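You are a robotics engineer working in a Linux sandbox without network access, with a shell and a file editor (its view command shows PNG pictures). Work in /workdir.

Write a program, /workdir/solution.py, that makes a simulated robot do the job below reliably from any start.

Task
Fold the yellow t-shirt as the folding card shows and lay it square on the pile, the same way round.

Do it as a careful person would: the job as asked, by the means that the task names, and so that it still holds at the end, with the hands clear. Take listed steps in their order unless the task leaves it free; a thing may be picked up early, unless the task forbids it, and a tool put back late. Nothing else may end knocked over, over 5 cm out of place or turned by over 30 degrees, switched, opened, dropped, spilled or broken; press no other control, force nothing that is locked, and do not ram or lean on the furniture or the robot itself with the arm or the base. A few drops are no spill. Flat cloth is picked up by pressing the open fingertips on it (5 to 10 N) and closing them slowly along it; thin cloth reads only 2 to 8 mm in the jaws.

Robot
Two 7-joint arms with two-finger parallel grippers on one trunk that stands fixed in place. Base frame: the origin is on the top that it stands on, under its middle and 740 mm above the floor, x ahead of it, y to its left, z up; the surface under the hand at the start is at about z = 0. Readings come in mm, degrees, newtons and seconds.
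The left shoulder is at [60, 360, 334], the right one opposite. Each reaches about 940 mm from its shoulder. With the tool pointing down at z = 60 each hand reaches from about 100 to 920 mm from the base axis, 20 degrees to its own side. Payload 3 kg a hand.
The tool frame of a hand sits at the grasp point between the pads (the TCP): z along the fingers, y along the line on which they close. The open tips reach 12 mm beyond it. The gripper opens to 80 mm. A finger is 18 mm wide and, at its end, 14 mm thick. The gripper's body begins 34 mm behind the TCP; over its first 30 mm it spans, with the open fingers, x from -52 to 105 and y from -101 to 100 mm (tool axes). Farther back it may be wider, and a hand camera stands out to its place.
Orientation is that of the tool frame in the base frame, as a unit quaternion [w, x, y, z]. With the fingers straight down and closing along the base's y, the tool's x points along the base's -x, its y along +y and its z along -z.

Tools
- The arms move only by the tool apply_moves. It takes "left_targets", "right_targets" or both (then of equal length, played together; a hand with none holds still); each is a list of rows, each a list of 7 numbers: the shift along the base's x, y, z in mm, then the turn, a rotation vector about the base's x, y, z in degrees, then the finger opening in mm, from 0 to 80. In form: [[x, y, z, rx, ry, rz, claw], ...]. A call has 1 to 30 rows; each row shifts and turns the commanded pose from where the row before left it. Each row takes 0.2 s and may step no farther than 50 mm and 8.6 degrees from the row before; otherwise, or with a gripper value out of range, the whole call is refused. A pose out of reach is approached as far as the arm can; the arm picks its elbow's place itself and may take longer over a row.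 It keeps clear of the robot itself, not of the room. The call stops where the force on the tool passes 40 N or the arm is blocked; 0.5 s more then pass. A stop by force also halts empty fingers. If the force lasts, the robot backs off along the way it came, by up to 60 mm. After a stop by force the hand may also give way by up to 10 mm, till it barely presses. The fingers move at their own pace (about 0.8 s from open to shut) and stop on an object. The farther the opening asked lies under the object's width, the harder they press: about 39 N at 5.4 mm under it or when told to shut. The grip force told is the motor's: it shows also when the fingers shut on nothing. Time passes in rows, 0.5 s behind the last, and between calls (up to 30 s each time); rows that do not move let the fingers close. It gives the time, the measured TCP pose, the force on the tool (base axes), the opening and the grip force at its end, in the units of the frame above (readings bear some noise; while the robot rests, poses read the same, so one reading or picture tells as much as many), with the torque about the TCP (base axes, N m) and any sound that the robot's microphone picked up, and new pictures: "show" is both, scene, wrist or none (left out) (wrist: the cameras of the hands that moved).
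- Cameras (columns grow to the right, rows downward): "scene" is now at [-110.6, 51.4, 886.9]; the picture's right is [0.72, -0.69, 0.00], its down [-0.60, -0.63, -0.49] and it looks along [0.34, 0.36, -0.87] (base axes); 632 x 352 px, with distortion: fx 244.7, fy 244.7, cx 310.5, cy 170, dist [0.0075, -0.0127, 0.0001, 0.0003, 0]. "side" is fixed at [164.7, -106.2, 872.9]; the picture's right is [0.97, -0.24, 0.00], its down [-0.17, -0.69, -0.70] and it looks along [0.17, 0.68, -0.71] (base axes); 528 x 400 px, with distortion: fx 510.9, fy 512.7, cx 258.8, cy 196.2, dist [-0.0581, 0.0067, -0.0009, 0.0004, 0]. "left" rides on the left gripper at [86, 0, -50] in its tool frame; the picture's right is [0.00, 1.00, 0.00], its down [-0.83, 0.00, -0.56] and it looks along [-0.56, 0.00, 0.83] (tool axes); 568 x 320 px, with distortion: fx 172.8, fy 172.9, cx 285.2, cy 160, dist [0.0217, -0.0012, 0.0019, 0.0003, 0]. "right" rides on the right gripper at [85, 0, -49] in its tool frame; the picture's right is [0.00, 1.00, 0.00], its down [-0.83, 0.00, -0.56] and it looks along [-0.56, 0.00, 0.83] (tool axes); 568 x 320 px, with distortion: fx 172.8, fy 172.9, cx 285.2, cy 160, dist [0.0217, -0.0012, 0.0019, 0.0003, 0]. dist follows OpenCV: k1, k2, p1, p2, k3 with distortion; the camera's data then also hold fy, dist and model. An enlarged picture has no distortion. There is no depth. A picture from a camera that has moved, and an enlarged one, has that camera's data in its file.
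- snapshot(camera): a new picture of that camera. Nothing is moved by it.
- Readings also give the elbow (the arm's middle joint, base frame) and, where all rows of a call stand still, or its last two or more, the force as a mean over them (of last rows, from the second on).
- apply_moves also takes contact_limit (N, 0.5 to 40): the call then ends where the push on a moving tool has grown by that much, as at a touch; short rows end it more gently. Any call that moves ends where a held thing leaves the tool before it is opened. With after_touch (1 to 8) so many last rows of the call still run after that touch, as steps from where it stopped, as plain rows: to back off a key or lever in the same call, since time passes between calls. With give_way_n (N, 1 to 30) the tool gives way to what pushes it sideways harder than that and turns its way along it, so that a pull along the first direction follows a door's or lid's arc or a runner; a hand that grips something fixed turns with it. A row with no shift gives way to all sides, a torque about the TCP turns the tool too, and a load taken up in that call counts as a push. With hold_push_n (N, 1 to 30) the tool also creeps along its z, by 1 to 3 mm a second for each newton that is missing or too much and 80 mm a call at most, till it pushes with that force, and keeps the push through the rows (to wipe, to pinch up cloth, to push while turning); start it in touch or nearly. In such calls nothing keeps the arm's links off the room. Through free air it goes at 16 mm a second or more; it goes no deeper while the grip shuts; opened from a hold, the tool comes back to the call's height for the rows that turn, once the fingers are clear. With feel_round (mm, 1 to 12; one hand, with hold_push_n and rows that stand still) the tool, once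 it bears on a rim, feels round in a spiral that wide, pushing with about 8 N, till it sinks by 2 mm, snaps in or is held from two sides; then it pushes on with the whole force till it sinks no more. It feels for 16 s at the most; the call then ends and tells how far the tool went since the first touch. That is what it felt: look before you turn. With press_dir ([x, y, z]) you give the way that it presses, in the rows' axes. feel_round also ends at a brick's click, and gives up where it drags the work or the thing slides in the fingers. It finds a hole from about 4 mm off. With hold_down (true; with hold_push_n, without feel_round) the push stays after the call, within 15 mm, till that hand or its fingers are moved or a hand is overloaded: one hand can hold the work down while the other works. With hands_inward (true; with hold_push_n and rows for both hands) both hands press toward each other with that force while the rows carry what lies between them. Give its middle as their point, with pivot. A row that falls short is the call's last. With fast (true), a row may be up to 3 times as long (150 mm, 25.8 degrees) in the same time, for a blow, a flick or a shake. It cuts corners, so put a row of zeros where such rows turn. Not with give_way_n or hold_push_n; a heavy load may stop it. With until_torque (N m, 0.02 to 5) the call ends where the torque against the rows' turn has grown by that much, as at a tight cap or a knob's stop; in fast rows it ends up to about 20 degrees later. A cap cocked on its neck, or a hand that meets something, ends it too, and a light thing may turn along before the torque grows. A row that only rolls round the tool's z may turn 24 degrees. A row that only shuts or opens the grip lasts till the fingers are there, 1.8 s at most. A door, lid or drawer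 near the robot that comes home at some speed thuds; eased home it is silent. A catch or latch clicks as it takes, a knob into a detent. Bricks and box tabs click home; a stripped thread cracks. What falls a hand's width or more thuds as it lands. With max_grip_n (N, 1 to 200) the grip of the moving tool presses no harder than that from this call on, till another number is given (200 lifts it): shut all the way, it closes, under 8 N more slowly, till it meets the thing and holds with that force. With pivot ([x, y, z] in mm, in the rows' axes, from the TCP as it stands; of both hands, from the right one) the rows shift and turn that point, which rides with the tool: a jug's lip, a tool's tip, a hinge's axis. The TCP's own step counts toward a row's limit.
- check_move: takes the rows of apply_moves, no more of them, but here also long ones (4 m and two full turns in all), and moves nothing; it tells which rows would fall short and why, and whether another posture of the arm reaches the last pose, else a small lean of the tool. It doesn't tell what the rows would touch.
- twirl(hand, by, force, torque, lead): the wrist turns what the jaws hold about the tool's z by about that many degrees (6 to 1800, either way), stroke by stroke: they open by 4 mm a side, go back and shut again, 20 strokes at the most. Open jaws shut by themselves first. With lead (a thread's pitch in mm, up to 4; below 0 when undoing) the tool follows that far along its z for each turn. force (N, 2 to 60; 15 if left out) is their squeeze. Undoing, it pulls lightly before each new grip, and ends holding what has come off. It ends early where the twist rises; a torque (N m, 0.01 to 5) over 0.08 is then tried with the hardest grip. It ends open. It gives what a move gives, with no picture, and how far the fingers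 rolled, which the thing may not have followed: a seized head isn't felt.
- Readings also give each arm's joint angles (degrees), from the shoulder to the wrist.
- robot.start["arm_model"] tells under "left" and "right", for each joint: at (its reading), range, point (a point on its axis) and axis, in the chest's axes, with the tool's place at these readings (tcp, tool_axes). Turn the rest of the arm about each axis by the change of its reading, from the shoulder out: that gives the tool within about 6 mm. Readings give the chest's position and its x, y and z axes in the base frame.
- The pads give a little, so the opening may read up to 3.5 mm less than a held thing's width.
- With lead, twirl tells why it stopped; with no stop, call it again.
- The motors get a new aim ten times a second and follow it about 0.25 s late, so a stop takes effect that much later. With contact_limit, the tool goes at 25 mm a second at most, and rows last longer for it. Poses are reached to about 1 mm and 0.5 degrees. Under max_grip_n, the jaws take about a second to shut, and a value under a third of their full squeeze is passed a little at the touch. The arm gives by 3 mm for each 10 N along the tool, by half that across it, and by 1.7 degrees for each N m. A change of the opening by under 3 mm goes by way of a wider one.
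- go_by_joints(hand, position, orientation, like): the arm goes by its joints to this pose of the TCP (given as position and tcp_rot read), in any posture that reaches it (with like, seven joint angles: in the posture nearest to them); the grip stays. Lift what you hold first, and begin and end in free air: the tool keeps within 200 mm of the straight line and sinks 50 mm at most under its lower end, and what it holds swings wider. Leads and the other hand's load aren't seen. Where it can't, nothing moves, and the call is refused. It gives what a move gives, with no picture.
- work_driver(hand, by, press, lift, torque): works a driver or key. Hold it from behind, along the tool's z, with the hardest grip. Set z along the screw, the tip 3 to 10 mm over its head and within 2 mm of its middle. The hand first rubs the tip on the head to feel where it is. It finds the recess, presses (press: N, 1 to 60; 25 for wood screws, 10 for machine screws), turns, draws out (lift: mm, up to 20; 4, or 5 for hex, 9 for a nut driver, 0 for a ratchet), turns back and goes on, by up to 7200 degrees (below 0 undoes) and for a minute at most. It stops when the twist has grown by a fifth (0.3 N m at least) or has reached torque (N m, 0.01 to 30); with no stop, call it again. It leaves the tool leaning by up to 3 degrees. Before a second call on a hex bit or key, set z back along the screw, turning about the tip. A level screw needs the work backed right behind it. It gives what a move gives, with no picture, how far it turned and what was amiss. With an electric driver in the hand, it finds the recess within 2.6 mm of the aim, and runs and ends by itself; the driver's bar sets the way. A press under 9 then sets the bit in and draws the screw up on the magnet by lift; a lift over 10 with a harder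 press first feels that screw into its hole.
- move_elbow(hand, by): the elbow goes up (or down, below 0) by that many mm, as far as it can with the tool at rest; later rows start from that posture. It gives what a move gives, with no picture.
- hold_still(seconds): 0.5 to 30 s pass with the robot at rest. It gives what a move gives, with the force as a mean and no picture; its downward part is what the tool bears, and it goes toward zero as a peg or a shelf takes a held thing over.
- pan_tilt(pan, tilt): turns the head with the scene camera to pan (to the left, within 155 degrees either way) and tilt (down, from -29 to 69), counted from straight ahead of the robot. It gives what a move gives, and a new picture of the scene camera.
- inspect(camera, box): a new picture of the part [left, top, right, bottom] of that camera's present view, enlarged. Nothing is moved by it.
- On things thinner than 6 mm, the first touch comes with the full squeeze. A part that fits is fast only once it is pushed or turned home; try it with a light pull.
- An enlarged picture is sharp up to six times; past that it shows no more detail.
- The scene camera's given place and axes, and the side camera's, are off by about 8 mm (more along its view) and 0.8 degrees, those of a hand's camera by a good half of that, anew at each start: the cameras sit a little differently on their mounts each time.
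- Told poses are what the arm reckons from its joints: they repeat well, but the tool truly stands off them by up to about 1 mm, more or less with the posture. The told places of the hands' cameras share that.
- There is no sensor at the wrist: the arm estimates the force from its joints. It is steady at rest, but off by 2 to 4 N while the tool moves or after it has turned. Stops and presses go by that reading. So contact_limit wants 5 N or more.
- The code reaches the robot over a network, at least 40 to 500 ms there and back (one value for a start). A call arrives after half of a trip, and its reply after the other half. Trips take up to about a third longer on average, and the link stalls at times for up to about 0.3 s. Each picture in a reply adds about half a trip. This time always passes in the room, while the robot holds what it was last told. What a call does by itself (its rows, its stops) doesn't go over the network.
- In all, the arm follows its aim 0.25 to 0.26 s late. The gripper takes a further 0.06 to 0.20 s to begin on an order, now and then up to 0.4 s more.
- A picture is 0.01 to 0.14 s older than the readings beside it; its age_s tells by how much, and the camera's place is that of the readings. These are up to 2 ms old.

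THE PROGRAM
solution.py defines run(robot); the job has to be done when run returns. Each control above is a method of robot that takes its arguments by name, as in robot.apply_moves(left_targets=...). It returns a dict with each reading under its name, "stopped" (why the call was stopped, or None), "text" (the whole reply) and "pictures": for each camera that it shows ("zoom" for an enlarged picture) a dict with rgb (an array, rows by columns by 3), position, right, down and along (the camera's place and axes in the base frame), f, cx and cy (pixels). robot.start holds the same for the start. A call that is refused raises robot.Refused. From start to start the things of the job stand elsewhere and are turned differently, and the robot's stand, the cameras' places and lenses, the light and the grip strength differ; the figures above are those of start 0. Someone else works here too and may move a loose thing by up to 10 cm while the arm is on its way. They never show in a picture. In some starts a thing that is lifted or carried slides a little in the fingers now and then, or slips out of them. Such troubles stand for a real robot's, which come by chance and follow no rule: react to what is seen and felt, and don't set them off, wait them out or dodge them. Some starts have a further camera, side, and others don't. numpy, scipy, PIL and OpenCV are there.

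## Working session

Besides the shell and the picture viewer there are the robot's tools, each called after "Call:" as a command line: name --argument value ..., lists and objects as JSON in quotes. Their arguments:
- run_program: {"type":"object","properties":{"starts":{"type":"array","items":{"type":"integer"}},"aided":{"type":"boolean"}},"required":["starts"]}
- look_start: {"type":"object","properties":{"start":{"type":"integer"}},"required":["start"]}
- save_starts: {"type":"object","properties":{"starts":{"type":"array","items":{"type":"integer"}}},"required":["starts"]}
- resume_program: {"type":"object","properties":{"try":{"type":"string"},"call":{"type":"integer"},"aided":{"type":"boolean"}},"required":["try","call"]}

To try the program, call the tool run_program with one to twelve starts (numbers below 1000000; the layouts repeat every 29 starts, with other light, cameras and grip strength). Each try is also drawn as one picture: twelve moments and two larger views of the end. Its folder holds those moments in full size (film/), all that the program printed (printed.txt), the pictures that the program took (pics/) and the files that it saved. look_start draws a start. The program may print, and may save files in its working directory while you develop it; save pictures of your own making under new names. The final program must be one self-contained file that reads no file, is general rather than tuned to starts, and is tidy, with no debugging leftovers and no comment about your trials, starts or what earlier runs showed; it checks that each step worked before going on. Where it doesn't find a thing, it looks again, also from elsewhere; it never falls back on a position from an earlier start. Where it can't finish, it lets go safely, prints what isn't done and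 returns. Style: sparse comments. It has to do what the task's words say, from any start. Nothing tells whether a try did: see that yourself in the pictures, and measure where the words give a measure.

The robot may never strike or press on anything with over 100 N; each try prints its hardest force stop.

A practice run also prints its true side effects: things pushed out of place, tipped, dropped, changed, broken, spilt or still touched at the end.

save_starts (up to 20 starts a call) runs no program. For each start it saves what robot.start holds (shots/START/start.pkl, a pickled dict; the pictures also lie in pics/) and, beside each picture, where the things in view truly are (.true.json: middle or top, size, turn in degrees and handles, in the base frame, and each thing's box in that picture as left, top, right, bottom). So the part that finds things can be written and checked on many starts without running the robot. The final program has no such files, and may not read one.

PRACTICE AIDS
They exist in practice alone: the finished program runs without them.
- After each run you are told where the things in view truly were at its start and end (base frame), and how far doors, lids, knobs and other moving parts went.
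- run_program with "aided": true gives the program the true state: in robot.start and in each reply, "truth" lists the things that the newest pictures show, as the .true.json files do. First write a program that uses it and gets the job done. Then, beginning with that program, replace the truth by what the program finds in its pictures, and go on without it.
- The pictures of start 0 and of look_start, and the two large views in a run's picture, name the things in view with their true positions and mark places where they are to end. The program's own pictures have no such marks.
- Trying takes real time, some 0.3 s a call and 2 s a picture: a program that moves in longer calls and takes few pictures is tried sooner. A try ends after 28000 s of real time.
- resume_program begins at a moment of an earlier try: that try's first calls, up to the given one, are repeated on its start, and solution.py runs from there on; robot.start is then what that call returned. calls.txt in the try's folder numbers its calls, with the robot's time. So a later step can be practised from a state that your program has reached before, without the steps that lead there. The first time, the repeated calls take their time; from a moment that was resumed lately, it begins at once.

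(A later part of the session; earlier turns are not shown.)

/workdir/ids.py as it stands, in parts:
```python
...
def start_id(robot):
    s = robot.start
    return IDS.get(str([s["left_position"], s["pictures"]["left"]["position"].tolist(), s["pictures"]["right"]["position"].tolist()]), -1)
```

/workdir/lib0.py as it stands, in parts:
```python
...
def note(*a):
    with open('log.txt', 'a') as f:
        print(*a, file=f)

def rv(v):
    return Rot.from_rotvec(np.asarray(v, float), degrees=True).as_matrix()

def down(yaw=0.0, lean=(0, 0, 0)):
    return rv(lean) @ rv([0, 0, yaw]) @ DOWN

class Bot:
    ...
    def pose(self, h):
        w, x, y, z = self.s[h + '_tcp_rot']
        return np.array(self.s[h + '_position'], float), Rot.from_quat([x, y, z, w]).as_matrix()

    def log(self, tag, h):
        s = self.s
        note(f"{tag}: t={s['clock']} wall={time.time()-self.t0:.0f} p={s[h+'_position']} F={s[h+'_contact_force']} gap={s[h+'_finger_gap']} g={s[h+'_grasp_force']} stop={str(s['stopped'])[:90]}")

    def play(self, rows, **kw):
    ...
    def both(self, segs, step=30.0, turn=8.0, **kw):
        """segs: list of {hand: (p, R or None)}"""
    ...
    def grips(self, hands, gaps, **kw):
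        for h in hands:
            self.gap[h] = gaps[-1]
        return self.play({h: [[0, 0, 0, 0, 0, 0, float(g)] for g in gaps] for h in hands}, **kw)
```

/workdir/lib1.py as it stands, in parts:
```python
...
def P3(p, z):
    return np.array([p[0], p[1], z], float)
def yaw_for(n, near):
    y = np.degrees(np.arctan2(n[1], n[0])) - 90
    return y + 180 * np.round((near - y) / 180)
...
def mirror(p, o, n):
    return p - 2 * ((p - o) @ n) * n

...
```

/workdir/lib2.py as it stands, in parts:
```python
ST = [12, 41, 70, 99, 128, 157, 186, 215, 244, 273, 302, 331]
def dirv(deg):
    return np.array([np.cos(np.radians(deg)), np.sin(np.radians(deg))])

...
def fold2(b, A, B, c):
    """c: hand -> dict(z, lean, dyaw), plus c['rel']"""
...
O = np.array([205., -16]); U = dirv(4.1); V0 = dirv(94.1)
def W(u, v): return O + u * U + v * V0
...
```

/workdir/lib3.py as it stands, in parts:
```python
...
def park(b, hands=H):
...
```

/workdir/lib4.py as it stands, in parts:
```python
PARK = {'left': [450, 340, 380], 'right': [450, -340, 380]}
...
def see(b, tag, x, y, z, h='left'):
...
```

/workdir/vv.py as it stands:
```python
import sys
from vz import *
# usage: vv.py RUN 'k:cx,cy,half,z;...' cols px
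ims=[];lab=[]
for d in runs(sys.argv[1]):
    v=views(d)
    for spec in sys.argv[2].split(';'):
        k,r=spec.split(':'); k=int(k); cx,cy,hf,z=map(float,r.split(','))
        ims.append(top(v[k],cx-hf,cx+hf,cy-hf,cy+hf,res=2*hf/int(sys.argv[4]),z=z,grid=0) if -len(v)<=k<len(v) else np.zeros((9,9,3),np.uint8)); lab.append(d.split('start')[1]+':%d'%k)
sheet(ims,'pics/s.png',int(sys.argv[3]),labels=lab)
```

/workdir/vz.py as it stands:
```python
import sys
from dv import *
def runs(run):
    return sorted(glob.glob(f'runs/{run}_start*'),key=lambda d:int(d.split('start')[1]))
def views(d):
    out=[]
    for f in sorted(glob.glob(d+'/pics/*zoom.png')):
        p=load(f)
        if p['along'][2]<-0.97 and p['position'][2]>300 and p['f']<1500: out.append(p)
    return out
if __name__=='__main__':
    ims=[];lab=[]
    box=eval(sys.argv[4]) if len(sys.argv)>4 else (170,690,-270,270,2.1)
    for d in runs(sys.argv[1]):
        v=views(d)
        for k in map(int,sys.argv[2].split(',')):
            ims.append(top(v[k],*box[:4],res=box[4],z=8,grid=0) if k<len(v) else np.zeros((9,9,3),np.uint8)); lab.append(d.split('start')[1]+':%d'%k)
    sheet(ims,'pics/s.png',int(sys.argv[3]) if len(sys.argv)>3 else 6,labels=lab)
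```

View /workdir/pics/s.png

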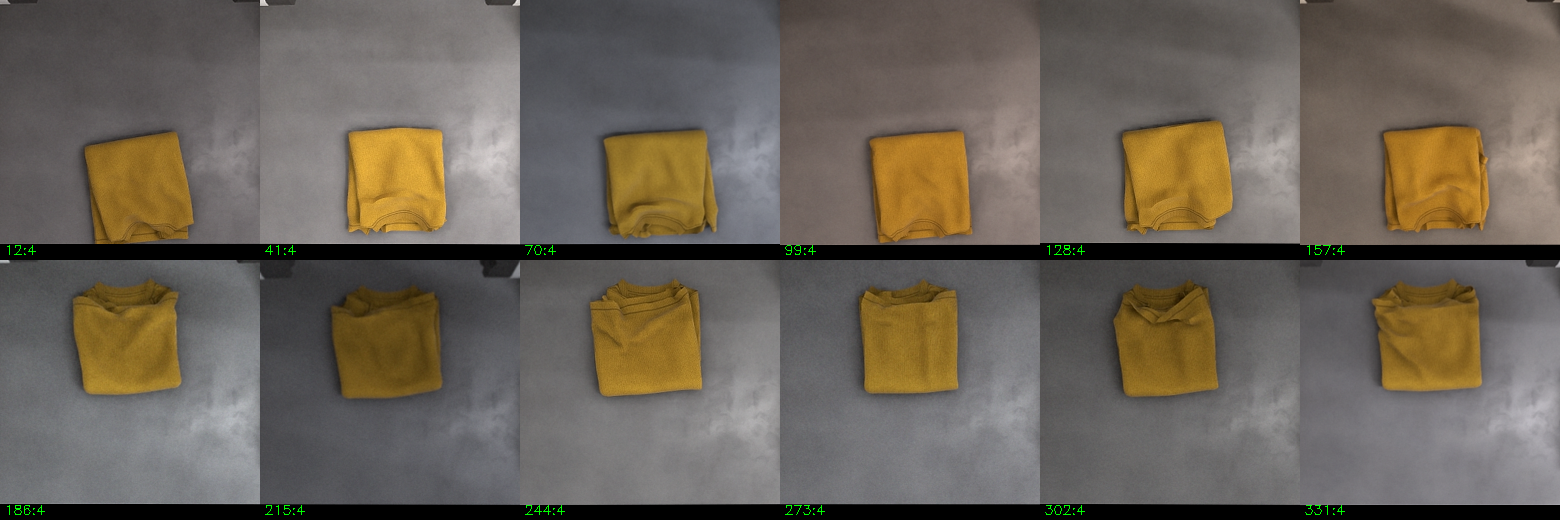

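```bash
cd /workdir; cat > lib5.py <<'EOF'

def pinch3(b, G, push=9):
    """hands already above"""
    C = {h: g['e'] + g['n'] * (g['gap'] / 2 - g['depth']) for h, g in G.items()}
    R = {h: rv(np.array([-g['n'][1], g['n'][0], 0]) * g.get('lean', 0)) @ down(g['yaw']) for h, g in G.items()}
    for h in G: b.gap[h] = G[h]['gap']
    z = {h: G[h].get('z', 17) for h in G}
    b.both([{h: (P3(C[h], z[h] + 45), R[h]) for h in G}, {h: (P3(C[h], z[h]), None) for h in G}], step=45)
    b.play({h: [[0] * 6 + [G[h]['gap']]] * 4 for h in G}, hold_push_n=push)
    z0 = [b.s[h + '_position'][2] for h in G]
    k = 3
    rows = {h: [[*(-g['n'] * g['gap'] / 2 / k * g.get('slide', 1)), 0, 0, 0, 0, g['gap'] * (1 - (i + 1) / k)] for i in range(k)] + [[0] * 7] * 2 for h, g in G.items()}
    for h in G: b.gap[h] = 0
    b.play(rows, hold_push_n=push)
    note('  shut', z0, [b.s[h + '_finger_gap'] for h in G])
    return {h: b.pose(h)[0][:2] for h in G}

def firm(b, G):
    for k in range(3):
        A = pinch3(b, G)
        if all(b.s[h + '_finger_gap'] > 1.5 for h in G): return A
        b.play({h: [[*(g['n'] * 8), 0, 0, 0, 0, 30], [*(g['n'] * 8), 0, 0, 0, 0, 40], [0, 0, 40, 0, 0, 0, 40]] for h, g in G.items()})
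        for h in G: G[h]['depth'] += 4; G[h]['gap'] += 4
    return A

def nearfar(b, pl, pr):
    b.both([{'left': ([330, 200, 250], down(0)), 'right': ([520, -100, 300], down(0))}, {'left': (P3(pl, 120), None), 'right': ([540, 60, 200], None)}, {'left': (P3(pl, 80), None), 'right': (P3(pr, 100), None)}], step=45)

def away(b):
    p = {h: b.pose(h)[0] for h in H}
    b.both([{h: (P3(p[h], 130), None) for h in H}, {'left': (P3(p['left'] + [20, 40, 0], 200), down(0)), 'right': ([540, -250, 330], down(0))}, {'left': ([400, 150, 330], None), 'right': (PARK['right'], None)}], step=45)

def flip5(b, lane, x0, c):
    nearfar(b, W(18, 150), W(343, 230))
    G = {'left': dict(e=W(18, 166), n=V0, yaw=yaw_for(V0, 0), depth=34, gap=38), 'right': dict(e=W(343, 250), n=V0, yaw=yaw_for(V0, 0), depth=36, gap=40)}
    A = firm(b, G)
    v = {h: (A[h] - O) @ V0 for h in H}; u = {h: (A[h] - O) @ U for h in H}
    d = v['right'] - v['left']; du = u['right'] - u['left']; L = np.hypot(d, du) - c.get('slack', 2)
    def Q(sl, zl, sr, zr, l=0, x=x0, free=False):
        dx = np.sqrt(L ** 2 - (sl - sr) ** 2 - (zl - zr) ** 2)
        if not free: dx = min(dx, du)
        return {'left': ([x, lane - sl, zl], down(0, [l, 0, 0])), 'right': ([x + dx, lane - sr, zr], down(0, [l, 0, 0]))}
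    P = lambda s, z, l, t: Q(s, z - d * (1 - t), s, z, l, free=True)
    t = c['tilt']; top = c['top']; s0 = c['s0']
    b.both([P(lane - 150, 115, 0, 0), P(lane - 100, 300, 10, t), P(s0 + 65, top, 25, t), P(s0, top, 30, t)], step=35)
    segs = [P(s, z, 30 * min(1, z / 400), t * k) for s, z, k in c['lay']]
    segs += [Q(*q) for q in c['end']]
    b.both(segs, step=c.get('step', 25))
    b.grips(H, [50, 50])
    b.both([{h: (b.pose(h)[0] + [0, 5, 70], None) for h in H}])
EOF
cat > e15.py <<'EOF'

def run(robot):
    b = Bot(robot)
    i = ST.index(start_id(robot)); lane = -20
    E1 = [(100, 70, 100, 150), (70, 50, 30, 90), (42, 26, -38, 30)]
    E2 = [(115, 50, 150, 115), (100, 65, 100, 140), (70, 50, 30, 90), (42, 26, -38, 30)]
    L1 = lambda top: [(-230, top - 45, 1), (-80, 330, 1), (100, 170, 1)]
    L2 = [(-215, 510, 1), (-80, 350, 1), (100, 175, .6)]
    L3 = [(-215, 510, 1), (-80, 350, .7), (60, 215, .3), (110, 165, 0)]
    L4 = lambda top: [(-200, top - 25, 1), (-80, 320, 1), (100, 170, .6)]
    c = [dict(tilt=.5, top=500, s0=-235, lay=L1(500), end=E1),
         dict(tilt=.5, top=500, s0=-235, lay=L1(500), end=E2),
         dict(tilt=.5, top=525, s0=-250, lay=L2, end=E1),
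         dict(tilt=.5, top=525, s0=-250, lay=L3, end=E2),
         dict(tilt=.7, top=525, s0=-250, lay=L2, end=E1),
         dict(tilt=.7, top=525, s0=-250, lay=L3, end=E2),
         dict(tilt=.3, top=525, s0=-250, lay=L2, end=E1),
         dict(tilt=.5, top=450, s0=-240, lay=L4(450), end=E1),
         dict(tilt=.7, top=450, s0=-240, lay=L4(450), end=E2),
         dict(tilt=.5, top=525, s0=-250, lay=L2, end=E1, step=45),
         dict(tilt=.5, top=525, s0=-250, lay=L2, end=E1, slack=-2),
         dict(tilt=.5, top=400, s0=-240, lay=L4(400), end=E2)][i]
    note(c['tilt'], c['top'])
    park(b)
    flip5(b, lane, 235, c)
    away(b)
    t, P = see(b, 'flipped', 500, 0, 3)
    oc = np.array(t['own_corners'])[:, :2]; neck = np.array(t['neck'][:2])
    k = oc[1]; ang = np.degrees(np.arctan2(*(neck - k)[::-1])) + np.degrees(np.arctan2(166, 435))
    U = dirv(ang); V = dirv(ang + 90); O = neck - 435 * U
    Q = P[np.abs((P - O) @ U - 325) < 12]; tip = O + 325 * U + np.percentile((Q - O) @ V, 99.5) * V
    f = lambda u: round(np.percentile((P[np.abs((P - O) @ U - u) < 12] - O) @ V, .5))
    note('  axis', round(ang, 1), O.round(), 'tip v', round((tip - O) @ V), 'fold', f(30), f(200), f(390))
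    nearfar(b, k + U * 18 - V * 15, tip - V * 15)
    A = firm(b, {'left': dict(e=k + U * 18, n=V, yaw=yaw_for(V, 0), depth=34, gap=38), 'right': dict(e=tip, n=V, yaw=yaw_for(V, 0), depth=36, gap=40)})
    l = [(32, 40, 45, 55), (0, 0, 30, 36), (20, 20, 40, 45)][i % 3]
    fold2(b, A, {h: mirror(A[h], O + 90 * V, V) for h in A}, {'left': dict(z=l[2], lean=l[0], dyaw=0), 'right': dict(z=l[3], lean=l[1], dyaw=0), 'rel': 'plain', 'k': .7})
    away(b)
    t, P = see(b, 'strip', 500, 0, 10)
EOF
cat lib0.py ids.py lib1.py lib2.py lib3.py lib4.py lib5.py e15.py > solution.py; python -c "import ast;ast.parse(open('solution.py').read())"
```

```text
(no output)
```

Call:
run_program --starts '[12,41,70,99,128,157,186,215,244,273,302,331]' --aided true

```text
start 12: the program ran to its end; ended at 55 s after 28 calls; force stops 0; side effects: none; picture: runs/021_start12/film.png
truly, at the start (base frame, mm): yellow t-shirt middle [436.0, 0.0, 2.0], its own corners (two of the hem, then the upper outer ends) [[193.0, 150.0, 2.0], [217.0, -182.0, 2.0], [568.0, -243.0, 3.0], [533.0, 260.0, 3.0]], the middle of its top edge [639.0, 15.0, 2.0], 100% lying open; folding card middle [642.0, 457.0, 107.0], turned -88.0 degrees; leaflet middle [689.0, -500.0, 133.0], turned -90.0 degrees; small wire guard middle [350.0, -410.0, 77.0], turned -90.0 degrees; folded red t-shirt middle [342.0, 416.0, 31.0], turned -102.0 degrees; black thumb nut middle [436.0, -496.0, 70.0], turned -90.0 degrees; spinner nut middle [350.0, -410.0, 61.0], turned -90.0 degrees; folded blue t-shirt middle [351.0, 415.0, 10.0], turned -105.0 degrees; cracked propeller middle [350.0, -410.0, 40.0], turned -70.0 degrees; exhaust fan middle [350.0, -410.0, 37.0], turned -90.0 degrees; black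 thumb nut middle [264.0, -324.0, 70.0], turned -90.0 degrees
truly, at the end (base frame, mm): yellow t-shirt middle [434.0, -23.0, 10.0], its own corners (two of the hem, then the upper outer ends) [[217.0, -40.0, 6.0], [224.0, 25.0, 18.0], [540.0, -53.0, 28.0], [562.0, 23.0, 11.0]], the middle of its top edge [622.0, -2.0, 2.0], 48% lying open; small wire guard middle [350.0, -410.0, 77.0], turned -90.0 degrees; spinner nut middle [350.0, -410.0, 61.0], turned -90.0 degrees; black thumb nut middle [436.0, -496.0, 70.0], turned -90.0 degrees; black thumb nut middle [264.0, -324.0, 70.0], turned -90.0 degrees; cracked propeller middle [350.0, -410.0, 40.0], turned -70.0 degrees; exhaust fan middle [350.0, -410.0, 37.0], turned -90.0 degrees; leaflet middle [689.0, -500.0, 133.0], turned -90.0 degrees

start 41: the program ran to its end; ended at 58 s after 28 calls; force stops 0; side effects: none; picture: runs/021_start41/film.png
truly, at the start (base frame, mm): yellow t-shirt middle [436.0, 0.0, 2.0], its own corners (two of the hem, then the upper outer ends) [[193.0, 150.0, 2.0], [217.0, -182.0, 2.0], [568.0, -243.0, 3.0], [533.0, 260.0, 3.0]], the middle of its top edge [639.0, 15.0, 2.0], 100% lying open; leaflet middle [689.0, -500.0, 133.0], turned -90.0 degrees; folding card middle [642.0, 457.0, 107.0], turned -88.0 degrees; black thumb nut middle [436.0, -496.0, 70.0], turned -90.0 degrees; small wire guard middle [350.0, -410.0, 77.0], turned -90.0 degrees; folded red t-shirt middle [342.0, 416.0, 31.0], turned -102.0 degrees; cracked propeller middle [350.0, -410.0, 40.0], turned -70.0 degrees; exhaust fan middle [350.0, -410.0, 37.0], turned -90.0 degrees; folded blue t-shirt middle [351.0, 415.0, 10.0], turned -105.0 degrees; black thumb nut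 middle [264.0, -324.0, 70.0], turned -90.0 degrees
truly, at the end (base frame, mm): yellow t-shirt middle [432.0, -19.0, 9.0], its own corners (two of the hem, then the upper outer ends) [[218.0, -41.0, 6.0], [217.0, 28.0, 4.0], [518.0, -13.0, 29.0], [568.0, 11.0, 9.0]], the middle of its top edge [617.0, 4.0, 2.0], 52% lying open; small wire guard middle [350.0, -410.0, 77.0], turned -90.0 degrees; spinner nut middle [350.0, -410.0, 61.0], turned -90.0 degrees; black thumb nut middle [436.0, -496.0, 70.0], turned -90.0 degrees; black thumb nut middle [264.0, -324.0, 70.0], turned -90.0 degrees; cracked propeller middle [350.0, -410.0, 40.0], turned -70.0 degrees; exhaust fan middle [350.0, -410.0, 37.0], turned -90.0 degrees; leaflet middle [689.0, -500.0, 133.0], turned -90.0 degrees

start 70: the program ran to its end; ended at 69 s after 28 calls; force stops 0; side effects: none; picture: runs/021_start70/film.png
truly, at the start (base frame, mm): yellow t-shirt middle [436.0, 1.0, 2.0], its own corners (two of the hem, then the upper outer ends) [[193.0, 150.0, 2.0], [217.0, -182.0, 2.0], [568.0, -243.0, 3.0], [533.0, 260.0, 3.0]], the middle of its top edge [639.0, 15.0, 2.0], 100% lying open; folding card middle [642.0, 457.0, 107.0], turned -88.0 degrees; small wire guard middle [350.0, -410.0, 77.0], turned -90.0 degrees; leaflet middle [689.0, -500.0, 133.0], turned -90.0 degrees; black thumb nut middle [436.0, -496.0, 70.0], turned -90.0 degrees; cracked propeller middle [350.0, -410.0, 40.0], turned -70.0 degrees; exhaust fan middle [350.0, -410.0, 37.0], turned -90.0 degrees; black thumb nut middle [264.0, -324.0, 70.0], turned -90.0 degrees; folded red t-shirt middle [341.0, 416.0, 31.0], turned -102.0 degrees; folded blue t-shirt middle [351.0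, 415.0, 10.0], turned -105.0 degrees
truly, at the end (base frame, mm): yellow t-shirt middle [429.0, -37.0, 11.0], its own corners (two of the hem, then the upper outer ends) [[219.0, -44.0, 6.0], [208.0, -5.0, 14.0], [511.0, -45.0, 36.0], [560.0, 17.0, 13.0]], the middle of its top edge [596.0, -24.0, 5.0], 48% lying open; small wire guard middle [350.0, -410.0, 77.0], turned -90.0 degrees; spinner nut middle [350.0, -410.0, 61.0], turned -90.0 degrees; black thumb nut middle [436.0, -496.0, 70.0], turned -90.0 degrees; black thumb nut middle [264.0, -324.0, 70.0], turned -90.0 degrees; cracked propeller middle [350.0, -410.0, 40.0], turned -70.0 degrees; exhaust fan middle [350.0, -410.0, 37.0], turned -90.0 degrees; leaflet middle [689.0, -500.0, 133.0], turned -90.0 degrees

start 99: the program ran to its end; ended at 57 s after 28 calls; force stops 0; side effects: none; picture: runs/021_start99/film.png
truly, at the start (base frame, mm): yellow t-shirt middle [436.0, 0.0, 2.0], its own corners (two of the hem, then the upper outer ends) [[193.0, 150.0, 2.0], [217.0, -182.0, 2.0], [568.0, -243.0, 3.0], [533.0, 260.0, 3.0]], the middle of its top edge [639.0, 15.0, 2.0], 100% lying open; folding card middle [642.0, 457.0, 107.0], turned -88.0 degrees; leaflet middle [689.0, -500.0, 133.0], turned -90.0 degrees; small wire guard middle [350.0, -410.0, 77.0], turned -90.0 degrees; black thumb nut middle [436.0, -496.0, 70.0], turned -90.0 degrees; cracked propeller middle [350.0, -410.0, 40.0], turned -70.0 degrees; exhaust fan middle [350.0, -410.0, 37.0], turned -90.0 degrees; black thumb nut middle [264.0, -324.0, 70.0], turned -90.0 degrees; folded red t-shirt middle [342.0, 416.0, 31.0], turned -102.0 degrees; folded blue t-shirt middle [351.0, 415.0, 10.0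], turned -105.0 degrees
truly, at the end (base frame, mm): yellow t-shirt middle [435.0, -27.0, 10.0], its own corners (two of the hem, then the upper outer ends) [[214.0, -48.0, 7.0], [221.0, 30.0, 14.0], [508.0, -27.0, 24.0], [566.0, 24.0, 8.0]], the middle of its top edge [610.0, -26.0, 3.0], 49% lying open; small wire guard middle [350.0, -410.0, 77.0], turned -90.0 degrees; spinner nut middle [350.0, -410.0, 61.0], turned -90.0 degrees; black thumb nut middle [436.0, -496.0, 70.0], turned -90.0 degrees; black thumb nut middle [264.0, -324.0, 70.0], turned -90.0 degrees; cracked propeller middle [350.0, -410.0, 40.0], turned -70.0 degrees; exhaust fan middle [350.0, -410.0, 37.0], turned -90.0 degrees; leaflet middle [689.0, -500.0, 133.0], turned -90.0 degrees

start 128: the program ran to its end; ended at 67 s after 28 calls; force stops 0; side effects: none; picture: runs/021_start128/film.png
truly, at the start (base frame, mm): yellow t-shirt middle [436.0, 0.0, 2.0], its own corners (two of the hem, then the upper outer ends) [[193.0, 150.0, 2.0], [217.0, -182.0, 2.0], [568.0, -243.0, 3.0], [533.0, 260.0, 3.0]], the middle of its top edge [639.0, 15.0, 2.0], 100% lying open; leaflet middle [689.0, -500.0, 133.0], turned -90.0 degrees; folding card middle [642.0, 457.0, 107.0], turned -88.0 degrees; black thumb nut middle [436.0, -496.0, 70.0], turned -90.0 degrees; small wire guard middle [350.0, -410.0, 77.0], turned -90.0 degrees; spinner nut middle [350.0, -410.0, 61.0], turned -90.0 degrees; cracked propeller middle [350.0, -410.0, 40.0], turned -70.0 degrees; exhaust fan middle [350.0, -410.0, 37.0], turned -90.0 degrees; folded red t-shirt middle [342.0, 416.0, 31.0], turned -102.0 degrees; folded blue t-shirt middle [351.0, 415.0, 10.0], turned -105.0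 degrees; black thumb nut middle [264.0, -324.0, 70.0], turned -90.0 degrees
truly, at the end (base frame, mm): yellow t-shirt middle [425.0, -23.0, 11.0], its own corners (two of the hem, then the upper outer ends) [[219.0, -63.0, 14.0], [210.0, -6.0, 7.0], [494.0, 15.0, 38.0], [564.0, 21.0, 10.0]], the middle of its top edge [602.0, -4.0, 2.0], 49% lying open; small wire guard middle [350.0, -410.0, 77.0], turned -90.0 degrees; spinner nut middle [350.0, -410.0, 61.0], turned -90.0 degrees; black thumb nut middle [436.0, -496.0, 70.0], turned -90.0 degrees; black thumb nut middle [264.0, -324.0, 70.0], turned -90.0 degrees; cracked propeller middle [350.0, -410.0, 40.0], turned -70.0 degrees; exhaust fan middle [350.0, -410.0, 37.0], turned -90.0 degrees; leaflet middle [689.0, -500.0, 133.0], turned -90.0 degrees

start 157: the program ran to its end; ended at 61 s after 28 calls; force stops 0; side effects: none; picture: runs/021_start157/film.png
truly, at the start (base frame, mm): yellow t-shirt middle [436.0, 0.0, 2.0], its own corners (two of the hem, then the upper outer ends) [[193.0, 150.0, 2.0], [217.0, -182.0, 2.0], [568.0, -243.0, 3.0], [533.0, 260.0, 3.0]], the middle of its top edge [639.0, 15.0, 2.0], 100% lying open; leaflet middle [689.0, -500.0, 133.0], turned -90.0 degrees; folding card middle [642.0, 457.0, 107.0], turned -88.0 degrees; folded red t-shirt middle [342.0, 416.0, 31.0], turned -102.0 degrees; folded blue t-shirt middle [351.0, 415.0, 10.0], turned -105.0 degrees; small wire guard middle [350.0, -410.0, 77.0], turned -90.0 degrees; cracked propeller middle [350.0, -410.0, 40.0], turned -70.0 degrees; exhaust fan middle [350.0, -410.0, 37.0], turned -90.0 degrees; black thumb nut middle [264.0, -324.0, 70.0], turned -90.0 degrees
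truly, at the end (base frame, mm): yellow t-shirt middle [428.0, -28.0, 12.0], its own corners (two of the hem, then the upper outer ends) [[223.0, -52.0, 10.0], [208.0, 27.0, 6.0], [491.0, -55.0, 17.0], [564.0, 4.0, 10.0]], the middle of its top edge [605.0, -33.0, 2.0], 46% lying open; small wire guard middle [350.0, -410.0, 77.0], turned -90.0 degrees; spinner nut middle [350.0, -410.0, 61.0], turned -90.0 degrees; black thumb nut middle [436.0, -496.0, 70.0], turned -90.0 degrees; black thumb nut middle [264.0, -324.0, 70.0], turned -90.0 degrees; cracked propeller middle [350.0, -410.0, 40.0], turned -70.0 degrees; exhaust fan middle [350.0, -410.0, 37.0], turned -90.0 degrees; leaflet middle [689.0, -500.0, 133.0], turned -90.0 degrees

start 186: the program ran to its end; ended at 58 s after 29 calls; force stops 0; side effects: none; picture: runs/021_start186/film.png
truly, at the start (base frame, mm): yellow t-shirt middle [436.0, 0.0, 2.0], its own corners (two of the hem, then the upper outer ends) [[193.0, 150.0, 2.0], [217.0, -182.0, 2.0], [568.0, -243.0, 3.0], [533.0, 260.0, 3.0]], the middle of its top edge [639.0, 15.0, 2.0], 100% lying open; folding card middle [642.0, 457.0, 107.0], turned -88.0 degrees; small wire guard middle [350.0, -410.0, 77.0], turned -90.0 degrees; black thumb nut middle [264.0, -324.0, 70.0], turned -90.0 degrees; cracked propeller middle [350.0, -410.0, 40.0], turned -70.0 degrees; black thumb nut middle [436.0, -496.0, 70.0], turned -90.0 degrees; exhaust fan middle [350.0, -410.0, 37.0], turned -90.0 degrees; folded red t-shirt middle [342.0, 416.0, 31.0], turned -102.0 degrees; folded blue t-shirt middle [351.0, 415.0, 10.0], turned -105.0 degrees; leaflet middle [689.0, -500.0, 133.0], turned -90.0 degrees
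truly, at the end (base frame, mm): yellow t-shirt middle [434.0, -1.0, 10.0], its own corners (two of the hem, then the upper outer ends) [[219.0, -42.0, 7.0], [213.0, 92.0, 2.0], [510.0, 144.0, 1.0], [563.0, 27.0, 13.0]], the middle of its top edge [591.0, 39.0, 13.0], 59% lying open; black thumb nut middle [264.0, -324.0, 70.0], turned -90.0 degrees; folded red t-shirt middle [342.0, 416.0, 31.0], turned -102.0 degrees; folded blue t-shirt middle [351.0, 415.0, 10.0], turned -105.0 degrees; small wire guard middle [350.0, -410.0, 77.0], turned -90.0 degrees; cracked propeller middle [350.0, -410.0, 40.0], turned -70.0 degrees; exhaust fan middle [350.0, -410.0, 37.0], turned -90.0 degrees

start 215: the program ran to its end; ended at 59 s after 27 calls; force stops 0; side effects: none; picture: runs/021_start215/film.png
truly, at the start (base frame, mm): yellow t-shirt middle [436.0, 1.0, 2.0], its own corners (two of the hem, then the upper outer ends) [[193.0, 150.0, 2.0], [217.0, -182.0, 2.0], [568.0, -243.0, 3.0], [533.0, 260.0, 3.0]], the middle of its top edge [639.0, 15.0, 2.0], 100% lying open; folding card middle [642.0, 457.0, 107.0], turned -88.0 degrees; small wire guard middle [350.0, -410.0, 77.0], turned -90.0 degrees; black thumb nut middle [436.0, -496.0, 70.0], turned -90.0 degrees; leaflet middle [689.0, -500.0, 133.0], turned -90.0 degrees; cracked propeller middle [350.0, -410.0, 40.0], turned -70.0 degrees; exhaust fan middle [350.0, -410.0, 37.0], turned -90.0 degrees; black thumb nut middle [264.0, -324.0, 70.0], turned -90.0 degrees; folded red t-shirt middle [341.0, 416.0, 31.0], turned -102.0 degrees; folded blue t-shirt middle [351.0, 415.0, 10.0], turned -105.0 degrees
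truly, at the end (base frame, mm): yellow t-shirt middle [433.0, -7.0, 9.0], its own corners (two of the hem, then the upper outer ends) [[215.0, -47.0, 7.0], [210.0, 20.0, 17.0], [527.0, 20.0, 15.0], [563.0, 23.0, 12.0]], the middle of its top edge [624.0, 22.0, 2.0], 51% lying open; small wire guard middle [350.0, -410.0, 77.0], turned -90.0 degrees; spinner nut middle [350.0, -410.0, 61.0], turned -90.0 degrees; black thumb nut middle [436.0, -496.0, 70.0], turned -90.0 degrees; black thumb nut middle [264.0, -324.0, 70.0], turned -90.0 degrees; cracked propeller middle [350.0, -410.0, 40.0], turned -70.0 degrees; exhaust fan middle [350.0, -410.0, 37.0], turned -90.0 degrees; leaflet middle [689.0, -500.0, 133.0], turned -90.0 degrees

start 244: the program ran to its end; ended at 60 s after 28 calls; force stops 0; side effects: none; picture: runs/021_start244/film.png
truly, at the start (base frame, mm): yellow t-shirt middle [436.0, 0.0, 2.0], its own corners (two of the hem, then the upper outer ends) [[193.0, 150.0, 2.0], [217.0, -182.0, 2.0], [568.0, -243.0, 3.0], [533.0, 260.0, 3.0]], the middle of its top edge [639.0, 15.0, 2.0], 100% lying open; folding card middle [642.0, 457.0, 107.0], turned -88.0 degrees; small wire guard middle [350.0, -410.0, 77.0], turned -90.0 degrees; spinner nut middle [350.0, -410.0, 61.0], turned -90.0 degrees; black thumb nut middle [264.0, -324.0, 70.0], turned -90.0 degrees; folded red t-shirt middle [342.0, 416.0, 31.0], turned -102.0 degrees; cracked propeller middle [350.0, -410.0, 40.0], turned -70.0 degrees; exhaust fan middle [350.0, -410.0, 37.0], turned -90.0 degrees; black thumb nut middle [436.0, -496.0, 70.0], turned -90.0 degrees; folded blue t-shirt middle [351.0, 415.0, 10.0], turned -105.0 degrees; leaflet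 middle [689.0, -500.0, 133.0], turned -90.0 degrees
truly, at the end (base frame, mm): yellow t-shirt middle [432.0, -16.0, 9.0], its own corners (two of the hem, then the upper outer ends) [[213.0, -54.0, 7.0], [222.0, 45.0, 8.0], [529.0, -12.0, 28.0], [563.0, 10.0, 21.0]], the middle of its top edge [618.0, 28.0, 2.0], 49% lying open; small wire guard middle [350.0, -410.0, 77.0], turned -90.0 degrees; spinner nut middle [350.0, -410.0, 61.0], turned -90.0 degrees; black thumb nut middle [436.0, -496.0, 70.0], turned -90.0 degrees; black thumb nut middle [264.0, -324.0, 70.0], turned -90.0 degrees; cracked propeller middle [350.0, -410.0, 40.0], turned -70.0 degrees; exhaust fan middle [350.0, -410.0, 37.0], turned -90.0 degrees; leaflet middle [689.0, -500.0, 133.0], turned -90.0 degrees

start 273: the program ran to its end; ended at 59 s after 27 calls; force stops 0; side effects: none; picture: runs/021_start273/film.png
truly, at the start (base frame, mm): yellow t-shirt middle [436.0, 0.0, 2.0], its own corners (two of the hem, then the upper outer ends) [[193.0, 150.0, 2.0], [217.0, -182.0, 2.0], [568.0, -243.0, 3.0], [533.0, 260.0, 3.0]], the middle of its top edge [639.0, 15.0, 2.0], 100% lying open; small wire guard middle [350.0, -410.0, 77.0], turned -90.0 degrees; folding card middle [642.0, 457.0, 107.0], turned -88.0 degrees; black thumb nut middle [436.0, -496.0, 70.0], turned -90.0 degrees; leaflet middle [689.0, -500.0, 133.0], turned -90.0 degrees; cracked propeller middle [350.0, -410.0, 40.0], turned -70.0 degrees; exhaust fan middle [350.0, -410.0, 37.0], turned -90.0 degrees; black thumb nut middle [264.0, -324.0, 70.0], turned -90.0 degrees; folded red t-shirt middle [342.0, 416.0, 31.0], turned -102.0 degrees; folded blue t-shirt middle [351.0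, 415.0, 10.0], turned -105.0 degrees
truly, at the end (base frame, mm): yellow t-shirt middle [427.0, -16.0, 10.0], its own corners (two of the hem, then the upper outer ends) [[215.0, -41.0, 7.0], [208.0, 60.0, 2.0], [520.0, 66.0, 36.0], [563.0, 18.0, 17.0]], the middle of its top edge [596.0, 16.0, 16.0], 53% lying open; small wire guard middle [350.0, -410.0, 77.0], turned -90.0 degrees; spinner nut middle [350.0, -410.0, 61.0], turned -90.0 degrees; black thumb nut middle [436.0, -496.0, 70.0], turned -90.0 degrees; black thumb nut middle [264.0, -324.0, 70.0], turned -90.0 degrees; cracked propeller middle [350.0, -410.0, 40.0], turned -70.0 degrees; exhaust fan middle [350.0, -410.0, 37.0], turned -90.0 degrees; leaflet middle [689.0, -500.0, 133.0], turned -90.0 degrees

start 302: the program ran to its end; ended at 69 s after 28 calls; force stops 0; side effects: none; picture: runs/021_start302/film.png
truly, at the start (base frame, mm): yellow t-shirt middle [436.0, 0.0, 2.0], its own corners (two of the hem, then the upper outer ends) [[193.0, 150.0, 2.0], [217.0, -182.0, 2.0], [568.0, -243.0, 3.0], [533.0, 260.0, 3.0]], the middle of its top edge [639.0, 15.0, 2.0], 100% lying open; leaflet middle [689.0, -500.0, 133.0], turned -90.0 degrees; black thumb nut middle [436.0, -496.0, 70.0], turned -90.0 degrees; small wire guard middle [350.0, -410.0, 77.0], turned -90.0 degrees; folding card middle [642.0, 457.0, 107.0], turned -88.0 degrees; cracked propeller middle [350.0, -410.0, 40.0], turned -70.0 degrees; exhaust fan middle [350.0, -410.0, 37.0], turned -90.0 degrees; black thumb nut middle [264.0, -324.0, 70.0], turned -90.0 degrees; folded red t-shirt middle [342.0, 416.0, 31.0], turned -102.0 degrees; folded blue t-shirt middle [351.0, 415.0, 10.0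], turned -105.0 degrees; scrap tray middle [472.0, -650.0, 13.0], turned -90.0 degrees
truly, at the end (base frame, mm): yellow t-shirt middle [433.0, -31.0, 10.0], its own corners (two of the hem, then the upper outer ends) [[217.0, -56.0, 15.0], [212.0, -5.0, 13.0], [498.0, 0.0, 37.0], [563.0, 9.0, 16.0]], the middle of its top edge [603.0, -23.0, 2.0], 46% lying open; small wire guard middle [350.0, -410.0, 77.0], turned -90.0 degrees; spinner nut middle [350.0, -410.0, 61.0], turned -90.0 degrees; black thumb nut middle [436.0, -496.0, 70.0], turned -90.0 degrees; black thumb nut middle [264.0, -324.0, 70.0], turned -90.0 degrees; cracked propeller middle [350.0, -410.0, 40.0], turned -70.0 degrees; exhaust fan middle [350.0, -410.0, 37.0], turned -90.0 degrees; leaflet middle [689.0, -500.0, 133.0], turned -90.0 degrees

start 331: the program ran to its end; ended at 62 s after 28 calls; force stops 0; side effects: none; picture: runs/021_start331/film.png
truly, at the start (base frame, mm): yellow t-shirt middle [436.0, 0.0, 2.0], its own corners (two of the hem, then the upper outer ends) [[193.0, 150.0, 2.0], [217.0, -182.0, 2.0], [568.0, -243.0, 3.0], [533.0, 260.0, 3.0]], the middle of its top edge [639.0, 15.0, 2.0], 100% lying open; leaflet middle [689.0, -500.0, 133.0], turned -90.0 degrees; folding card middle [642.0, 457.0, 107.0], turned -88.0 degrees; black thumb nut middle [436.0, -496.0, 70.0], turned -90.0 degrees; small wire guard middle [350.0, -410.0, 77.0], turned -90.0 degrees; cracked propeller middle [350.0, -410.0, 40.0], turned -70.0 degrees; exhaust fan middle [350.0, -410.0, 37.0], turned -90.0 degrees; folded red t-shirt middle [342.0, 416.0, 31.0], turned -102.0 degrees; folded blue t-shirt middle [351.0, 415.0, 10.0], turned -105.0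 degrees; black thumb nut middle [264.0, -324.0, 70.0], turned -90.0 degrees
truly, at the end (base frame, mm): yellow t-shirt middle [433.0, 4.0, 8.0], its own corners (two of the hem, then the upper outer ends) [[216.0, -43.0, 7.0], [206.0, 4.0, 23.0], [515.0, 90.0, 1.0], [557.0, 32.0, 11.0]], the middle of its top edge [629.0, 30.0, 2.0], 54% lying open; small wire guard middle [350.0, -410.0, 77.0], turned -90.0 degrees; spinner nut middle [350.0, -410.0, 61.0], turned -90.0 degrees; black thumb nut middle [436.0, -496.0, 70.0], turned -90.0 degrees; black thumb nut middle [264.0, -324.0, 70.0], turned -90.0 degrees; cracked propeller middle [350.0, -410.0, 40.0], turned -70.0 degrees; exhaust fan middle [350.0, -410.0, 37.0], turned -90.0 degrees; leaflet middle [689.0, -500.0, 133.0], turned -90.0 degrees
```

```bash
cd /workdir; for d in $(ls -d runs/021_start* | sort -V); do echo "== ${d#*start} $(grep -v 'flipped\|strip' $d/log.txt | cut -c1-110 | tr '\n' '|')"; done; python vv.py 021 '0:420,30,260,4;1:420,0,260,10' 6 300
```

```text
== 12 0.5 500|  shut [14.4, 14.4] [5.5, 3.0]|  axis 9.1 [193. -72.] tip v 245 fold -58 -75 -93|  shut [15.1, 14.4] [2.5, 3.8]|
== 41 0.5 500|  shut [14.8, 14.5] [5.1, 3.5]|  axis 9.4 [187. -66.] tip v 230 fold -62 -80 -100|  shut [14.9, 14.3] [4.2, 3.2]|
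== 70 0.5 525|  shut [14.7, 14.3] [3.8, 3.5]|  axis 8.6 [166. -88.] tip v 201 fold -56 -80 -83|  shut [14.6, 13.9] [3.5, 3.4]|
== 99 0.5 525|  shut [14.8, 14.5] [5.5, 3.5]|  axis 4.5 [176. -60.] tip v 210 fold -74 -85 -84|  shut [14.6, 15.7] [4.1, 4.6]|
== 128 0.7 525|  shut [14.5, 14.8] [5.1, 3.4]|  axis 14.2 [ 180. -111.] tip v 195 fold -40 -61 -85|  shut [16.1, 14.6] [4.0, 3.2]|
== 157 0.7 525|  shut [14.5, 14.0] [3.8, 3.8]|  axis 6.7 [173. -84.] tip v 226 fold -47 -54 -56|  shut [15.3, 14.0] [3.8, 3.6]|
== 186 0.3 525|  shut [14.6, 14.2] [4.5, 3.2]|  axis 12.5 [167. -55.] tip v 124 fold -81 -106 -116|  shut [14.7, 15.1] [3.2, 3.5]|   !! 56.9 ['left hand out of reach, approached as far as the arm can: row 5 (row 5: the arm would meet the ot|   !!refused left it found no way there; nothing moved|   !! 57.8 ['left hand out of reach, approached as far as the arm can: row 1 (row 1: the arm would meet the ot|
== 215 0.5 450|  shut [14.3, 14.6] [4.8, 3.5]|  axis 8.4 [194. -45.] tip v 210 fold -75 -86 -103|  shut [14.7, 15.5] [3.9, 5.1]|
== 244 0.7 450|  shut [14.6, 14.1] [4.9, 3.4]|  axis 15.1 [199. -87.] tip v 247 fold -42 -72 -104|  shut [15.7, 15.0] [2.6, 5.5]|
== 273 0.5 525|  shut [14.5, 14.0] [3.9, 3.4]|  axis 15.2 [177. -96.] tip v 172 fold -47 -80 -106|  shut [16.1, 14.5] [3.9, 3.4]|
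== 302 0.5 525|  shut [14.9, 14.8] [4.8, 5.1]|  axis 8.3 [172. -80.] tip v 209 fold -74 -79 -77|  shut [14.3, 14.7] [3.5, 3.3]|
== 331 0.5 400|  shut [14.5, 14.3] [4.4, 3.7]|  axis 7.0 [197. -27.] tip v 169 fold -89 -93 -107|  shut [13.8, 15.9] [5.8, 4.8]|
```

View /workdir/pics/s.png

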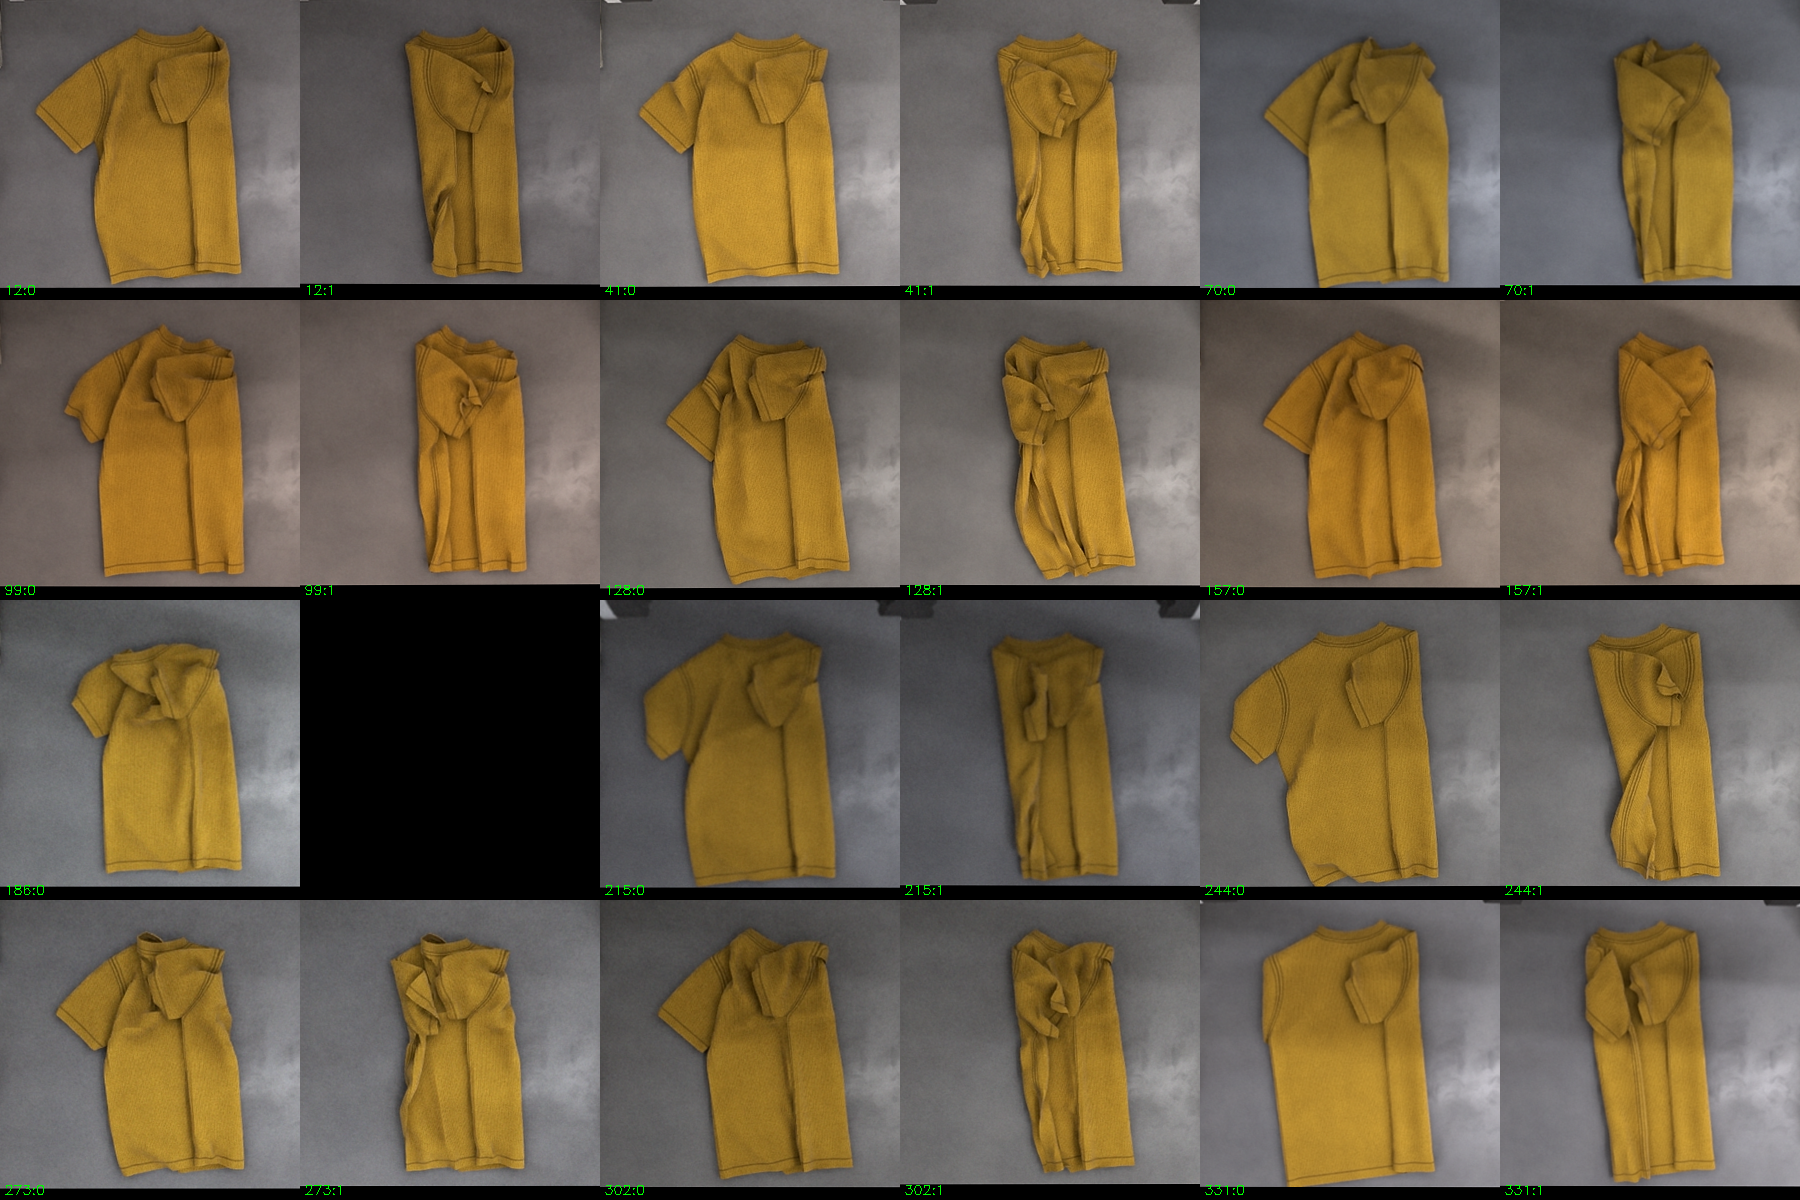

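```bash
cd /workdir; cat >> lib5.py <<'EOF'

def edge(P, U, V, us, hi):
    u = P @ U; v = P @ V
    return np.array([np.percentile(v[np.abs(u - a) < 6], 99.7 if hi else .3) for a in us])

def frame(P, ang=0):
    for k in range(2):
        U = dirv(ang); V = dirv(ang + 90); u0 = np.percentile(P @ U, .5)
        us = u0 + np.arange(40, 380, 20.); f = np.polyfit(us, edge(P, U, V, us, 0), 1)
        ang += np.degrees(np.arctan(f[0]))
    U = dirv(ang); V = dirv(ang + 90); u0 = np.percentile(P @ U, .5)
    us = u0 + np.arange(40, 380, 20.)
    return ang, U, V, u0, np.median(edge(P, U, V, us, 0))

def flip6(b, lane, x0, c):
    nearfar(b, W(18, 150), W(343, 230))
    G = {'left': dict(e=W(18, 166), n=V0, yaw=yaw_for(V0, 0), depth=34, gap=38), 'right': dict(e=W(343, 250), n=V0, yaw=yaw_for(V0, 0), depth=36, gap=40)}
    A = firm(b, G)
    v = {h: (A[h] - O) @ V0 for h in H}; u = {h: (A[h] - O) @ U for h in H}
    d = v['right'] - v['left']; du = u['right'] - u['left']; L = np.hypot(d, du) - c.get('slack', 1)
    def Q(sl, zl, sr, zr, l=0, x=x0, free=False):
        dx = np.sqrt(L ** 2 - (sl - sr) ** 2 - (zl - zr) ** 2)
        if not free: dx = min(dx, du)
        return {'left': ([x, lane - sl, zl], down(0, [l, 0, 0])), 'right': ([x + dx, lane - sr, zr], down(0, [l, 0, 0]))}
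    P = lambda s, z, l, t: Q(s, z - d * (1 - t), s, z, l, free=True)
    t = c['tilt']; top = c['top']; s0 = c['s0']
    b.both([P(lane - 150, 115, 0, 0), P(lane - 130, 280, 10, t), P(s0 + 40, top - 20, 25, t), P(s0, top, 30, t)], step=35)
    segs = [P(s, z, 30 * min(1, z / 400), t * k) for s, z, k in [(s0 + 60, top - 5, 1), (-75, 335, .6), (20, 245, .2)]]
    segs += [Q(105, 62, 105, 155), Q(75, 50, 35, 95), Q(46, 26, -40, 32)]
    b.both(segs, step=c.get('step', 25))
    b.grips(H, [50, 50])
    b.both([{h: (b.pose(h)[0] + [0, 5, 70], None) for h in H}])

def second(b, P, style, wd=186):
    ang, U, V, u0, v0 = frame(P)
    u = P @ U - u0; v = P @ V - v0
    side = edge(P, U, V, u0 + np.array([25., 120, 220]), 1) - v0
    m = (u > 290) & (u < 380); vt = np.percentile(v[m], 99.8); ut = np.mean(u[m & (v > vt - 10)])
    top = u > u.max() - 14
    note('  axis', round(ang, 1), 'len', round(u.max()), 'side', side.round(), 'tip', round(ut), round(vt), 'collar', round((v[top].min() + v[top].max()) / 2), round(np.ptp(v[top])), 'fold', (edge(P, U, V, u0 + np.array([15., 200, 390]), 0) - v0).round())
    X = lambda a, c: (u0 + a) * U + (v0 + c) * V
    uh = np.percentile(u[(v > side[0] - 40) & (v < side[0])], .3)
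    k = X(uh + 18, side[0]); tip = X(ut, vt)
    dep = style.get('dep', 34)
    nearfar(b, k - V * 15, tip - V * 15)
    A = firm(b, {'left': dict(e=k, n=V, yaw=yaw_for(V, 0), depth=dep, gap=dep + 4), 'right': dict(e=tip, n=V, yaw=yaw_for(V, 0), depth=36, gap=40)})
    l = style['l']
    fold2(b, A, {h: mirror(A[h], X(0, wd), V) for h in A}, {'left': dict(z=l[2], lean=l[0], dyaw=0), 'right': dict(z=l[3], lean=l[1], dyaw=0), 'rel': 'plain', 'k': .7})
    away(b)
    t, P = see(b, 'strip', 500, 0, 10)
    ang, U, V, u0, v0 = frame(P); us = u0 + np.array([15., 100, 200, 300, 390])
    note('  width', (edge(P, U, V, us, 1) - edge(P, U, V, us, 0)).round(), 'top', t['top_z'])
    return t, P
EOF
cat > e16.py <<'EOF'

def run(robot):
    b = Bot(robot)
    i = ST.index(start_id(robot)); lane = -20
    c = dict(tilt=[0, .25, .5][i % 3], top=[420, 450, 480, 450][i // 3], s0=[-240, -240, -240, -190][i // 3])
    style = [dict(l=(32, 40, 45, 55)), dict(l=(45, 45, 58, 60)), dict(l=(32, 40, 45, 55), dep=28), dict(l=(15, 30, 32, 48))][i % 4]
    note(c, style)
    park(b)
    flip6(b, lane, 235, c)
    away(b)
    t, P = see(b, 'flipped', 500, 0, 3)
    second(b, P, style)
EOF
cat lib0.py ids.py lib1.py lib2.py lib3.py lib4.py lib5.py e16.py > solution.py; python -c "import ast;ast.parse(open('solution.py').read())"
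cat > l2.sh <<'EOF'
for d in $(ls -d runs/$1_start* | sort -V); do echo "== ${d#*start} $(grep -v "${2:-flipped\|strip\|shut}" $d/log.txt | cut -c1-${3:-130} | tr '\n' '|' | tr -s ' ')"; grep -i -A3 'traceback' $d/printed.txt | tail -3; done
EOF
chmod +x l2.sh
```

```text
(no output)
```

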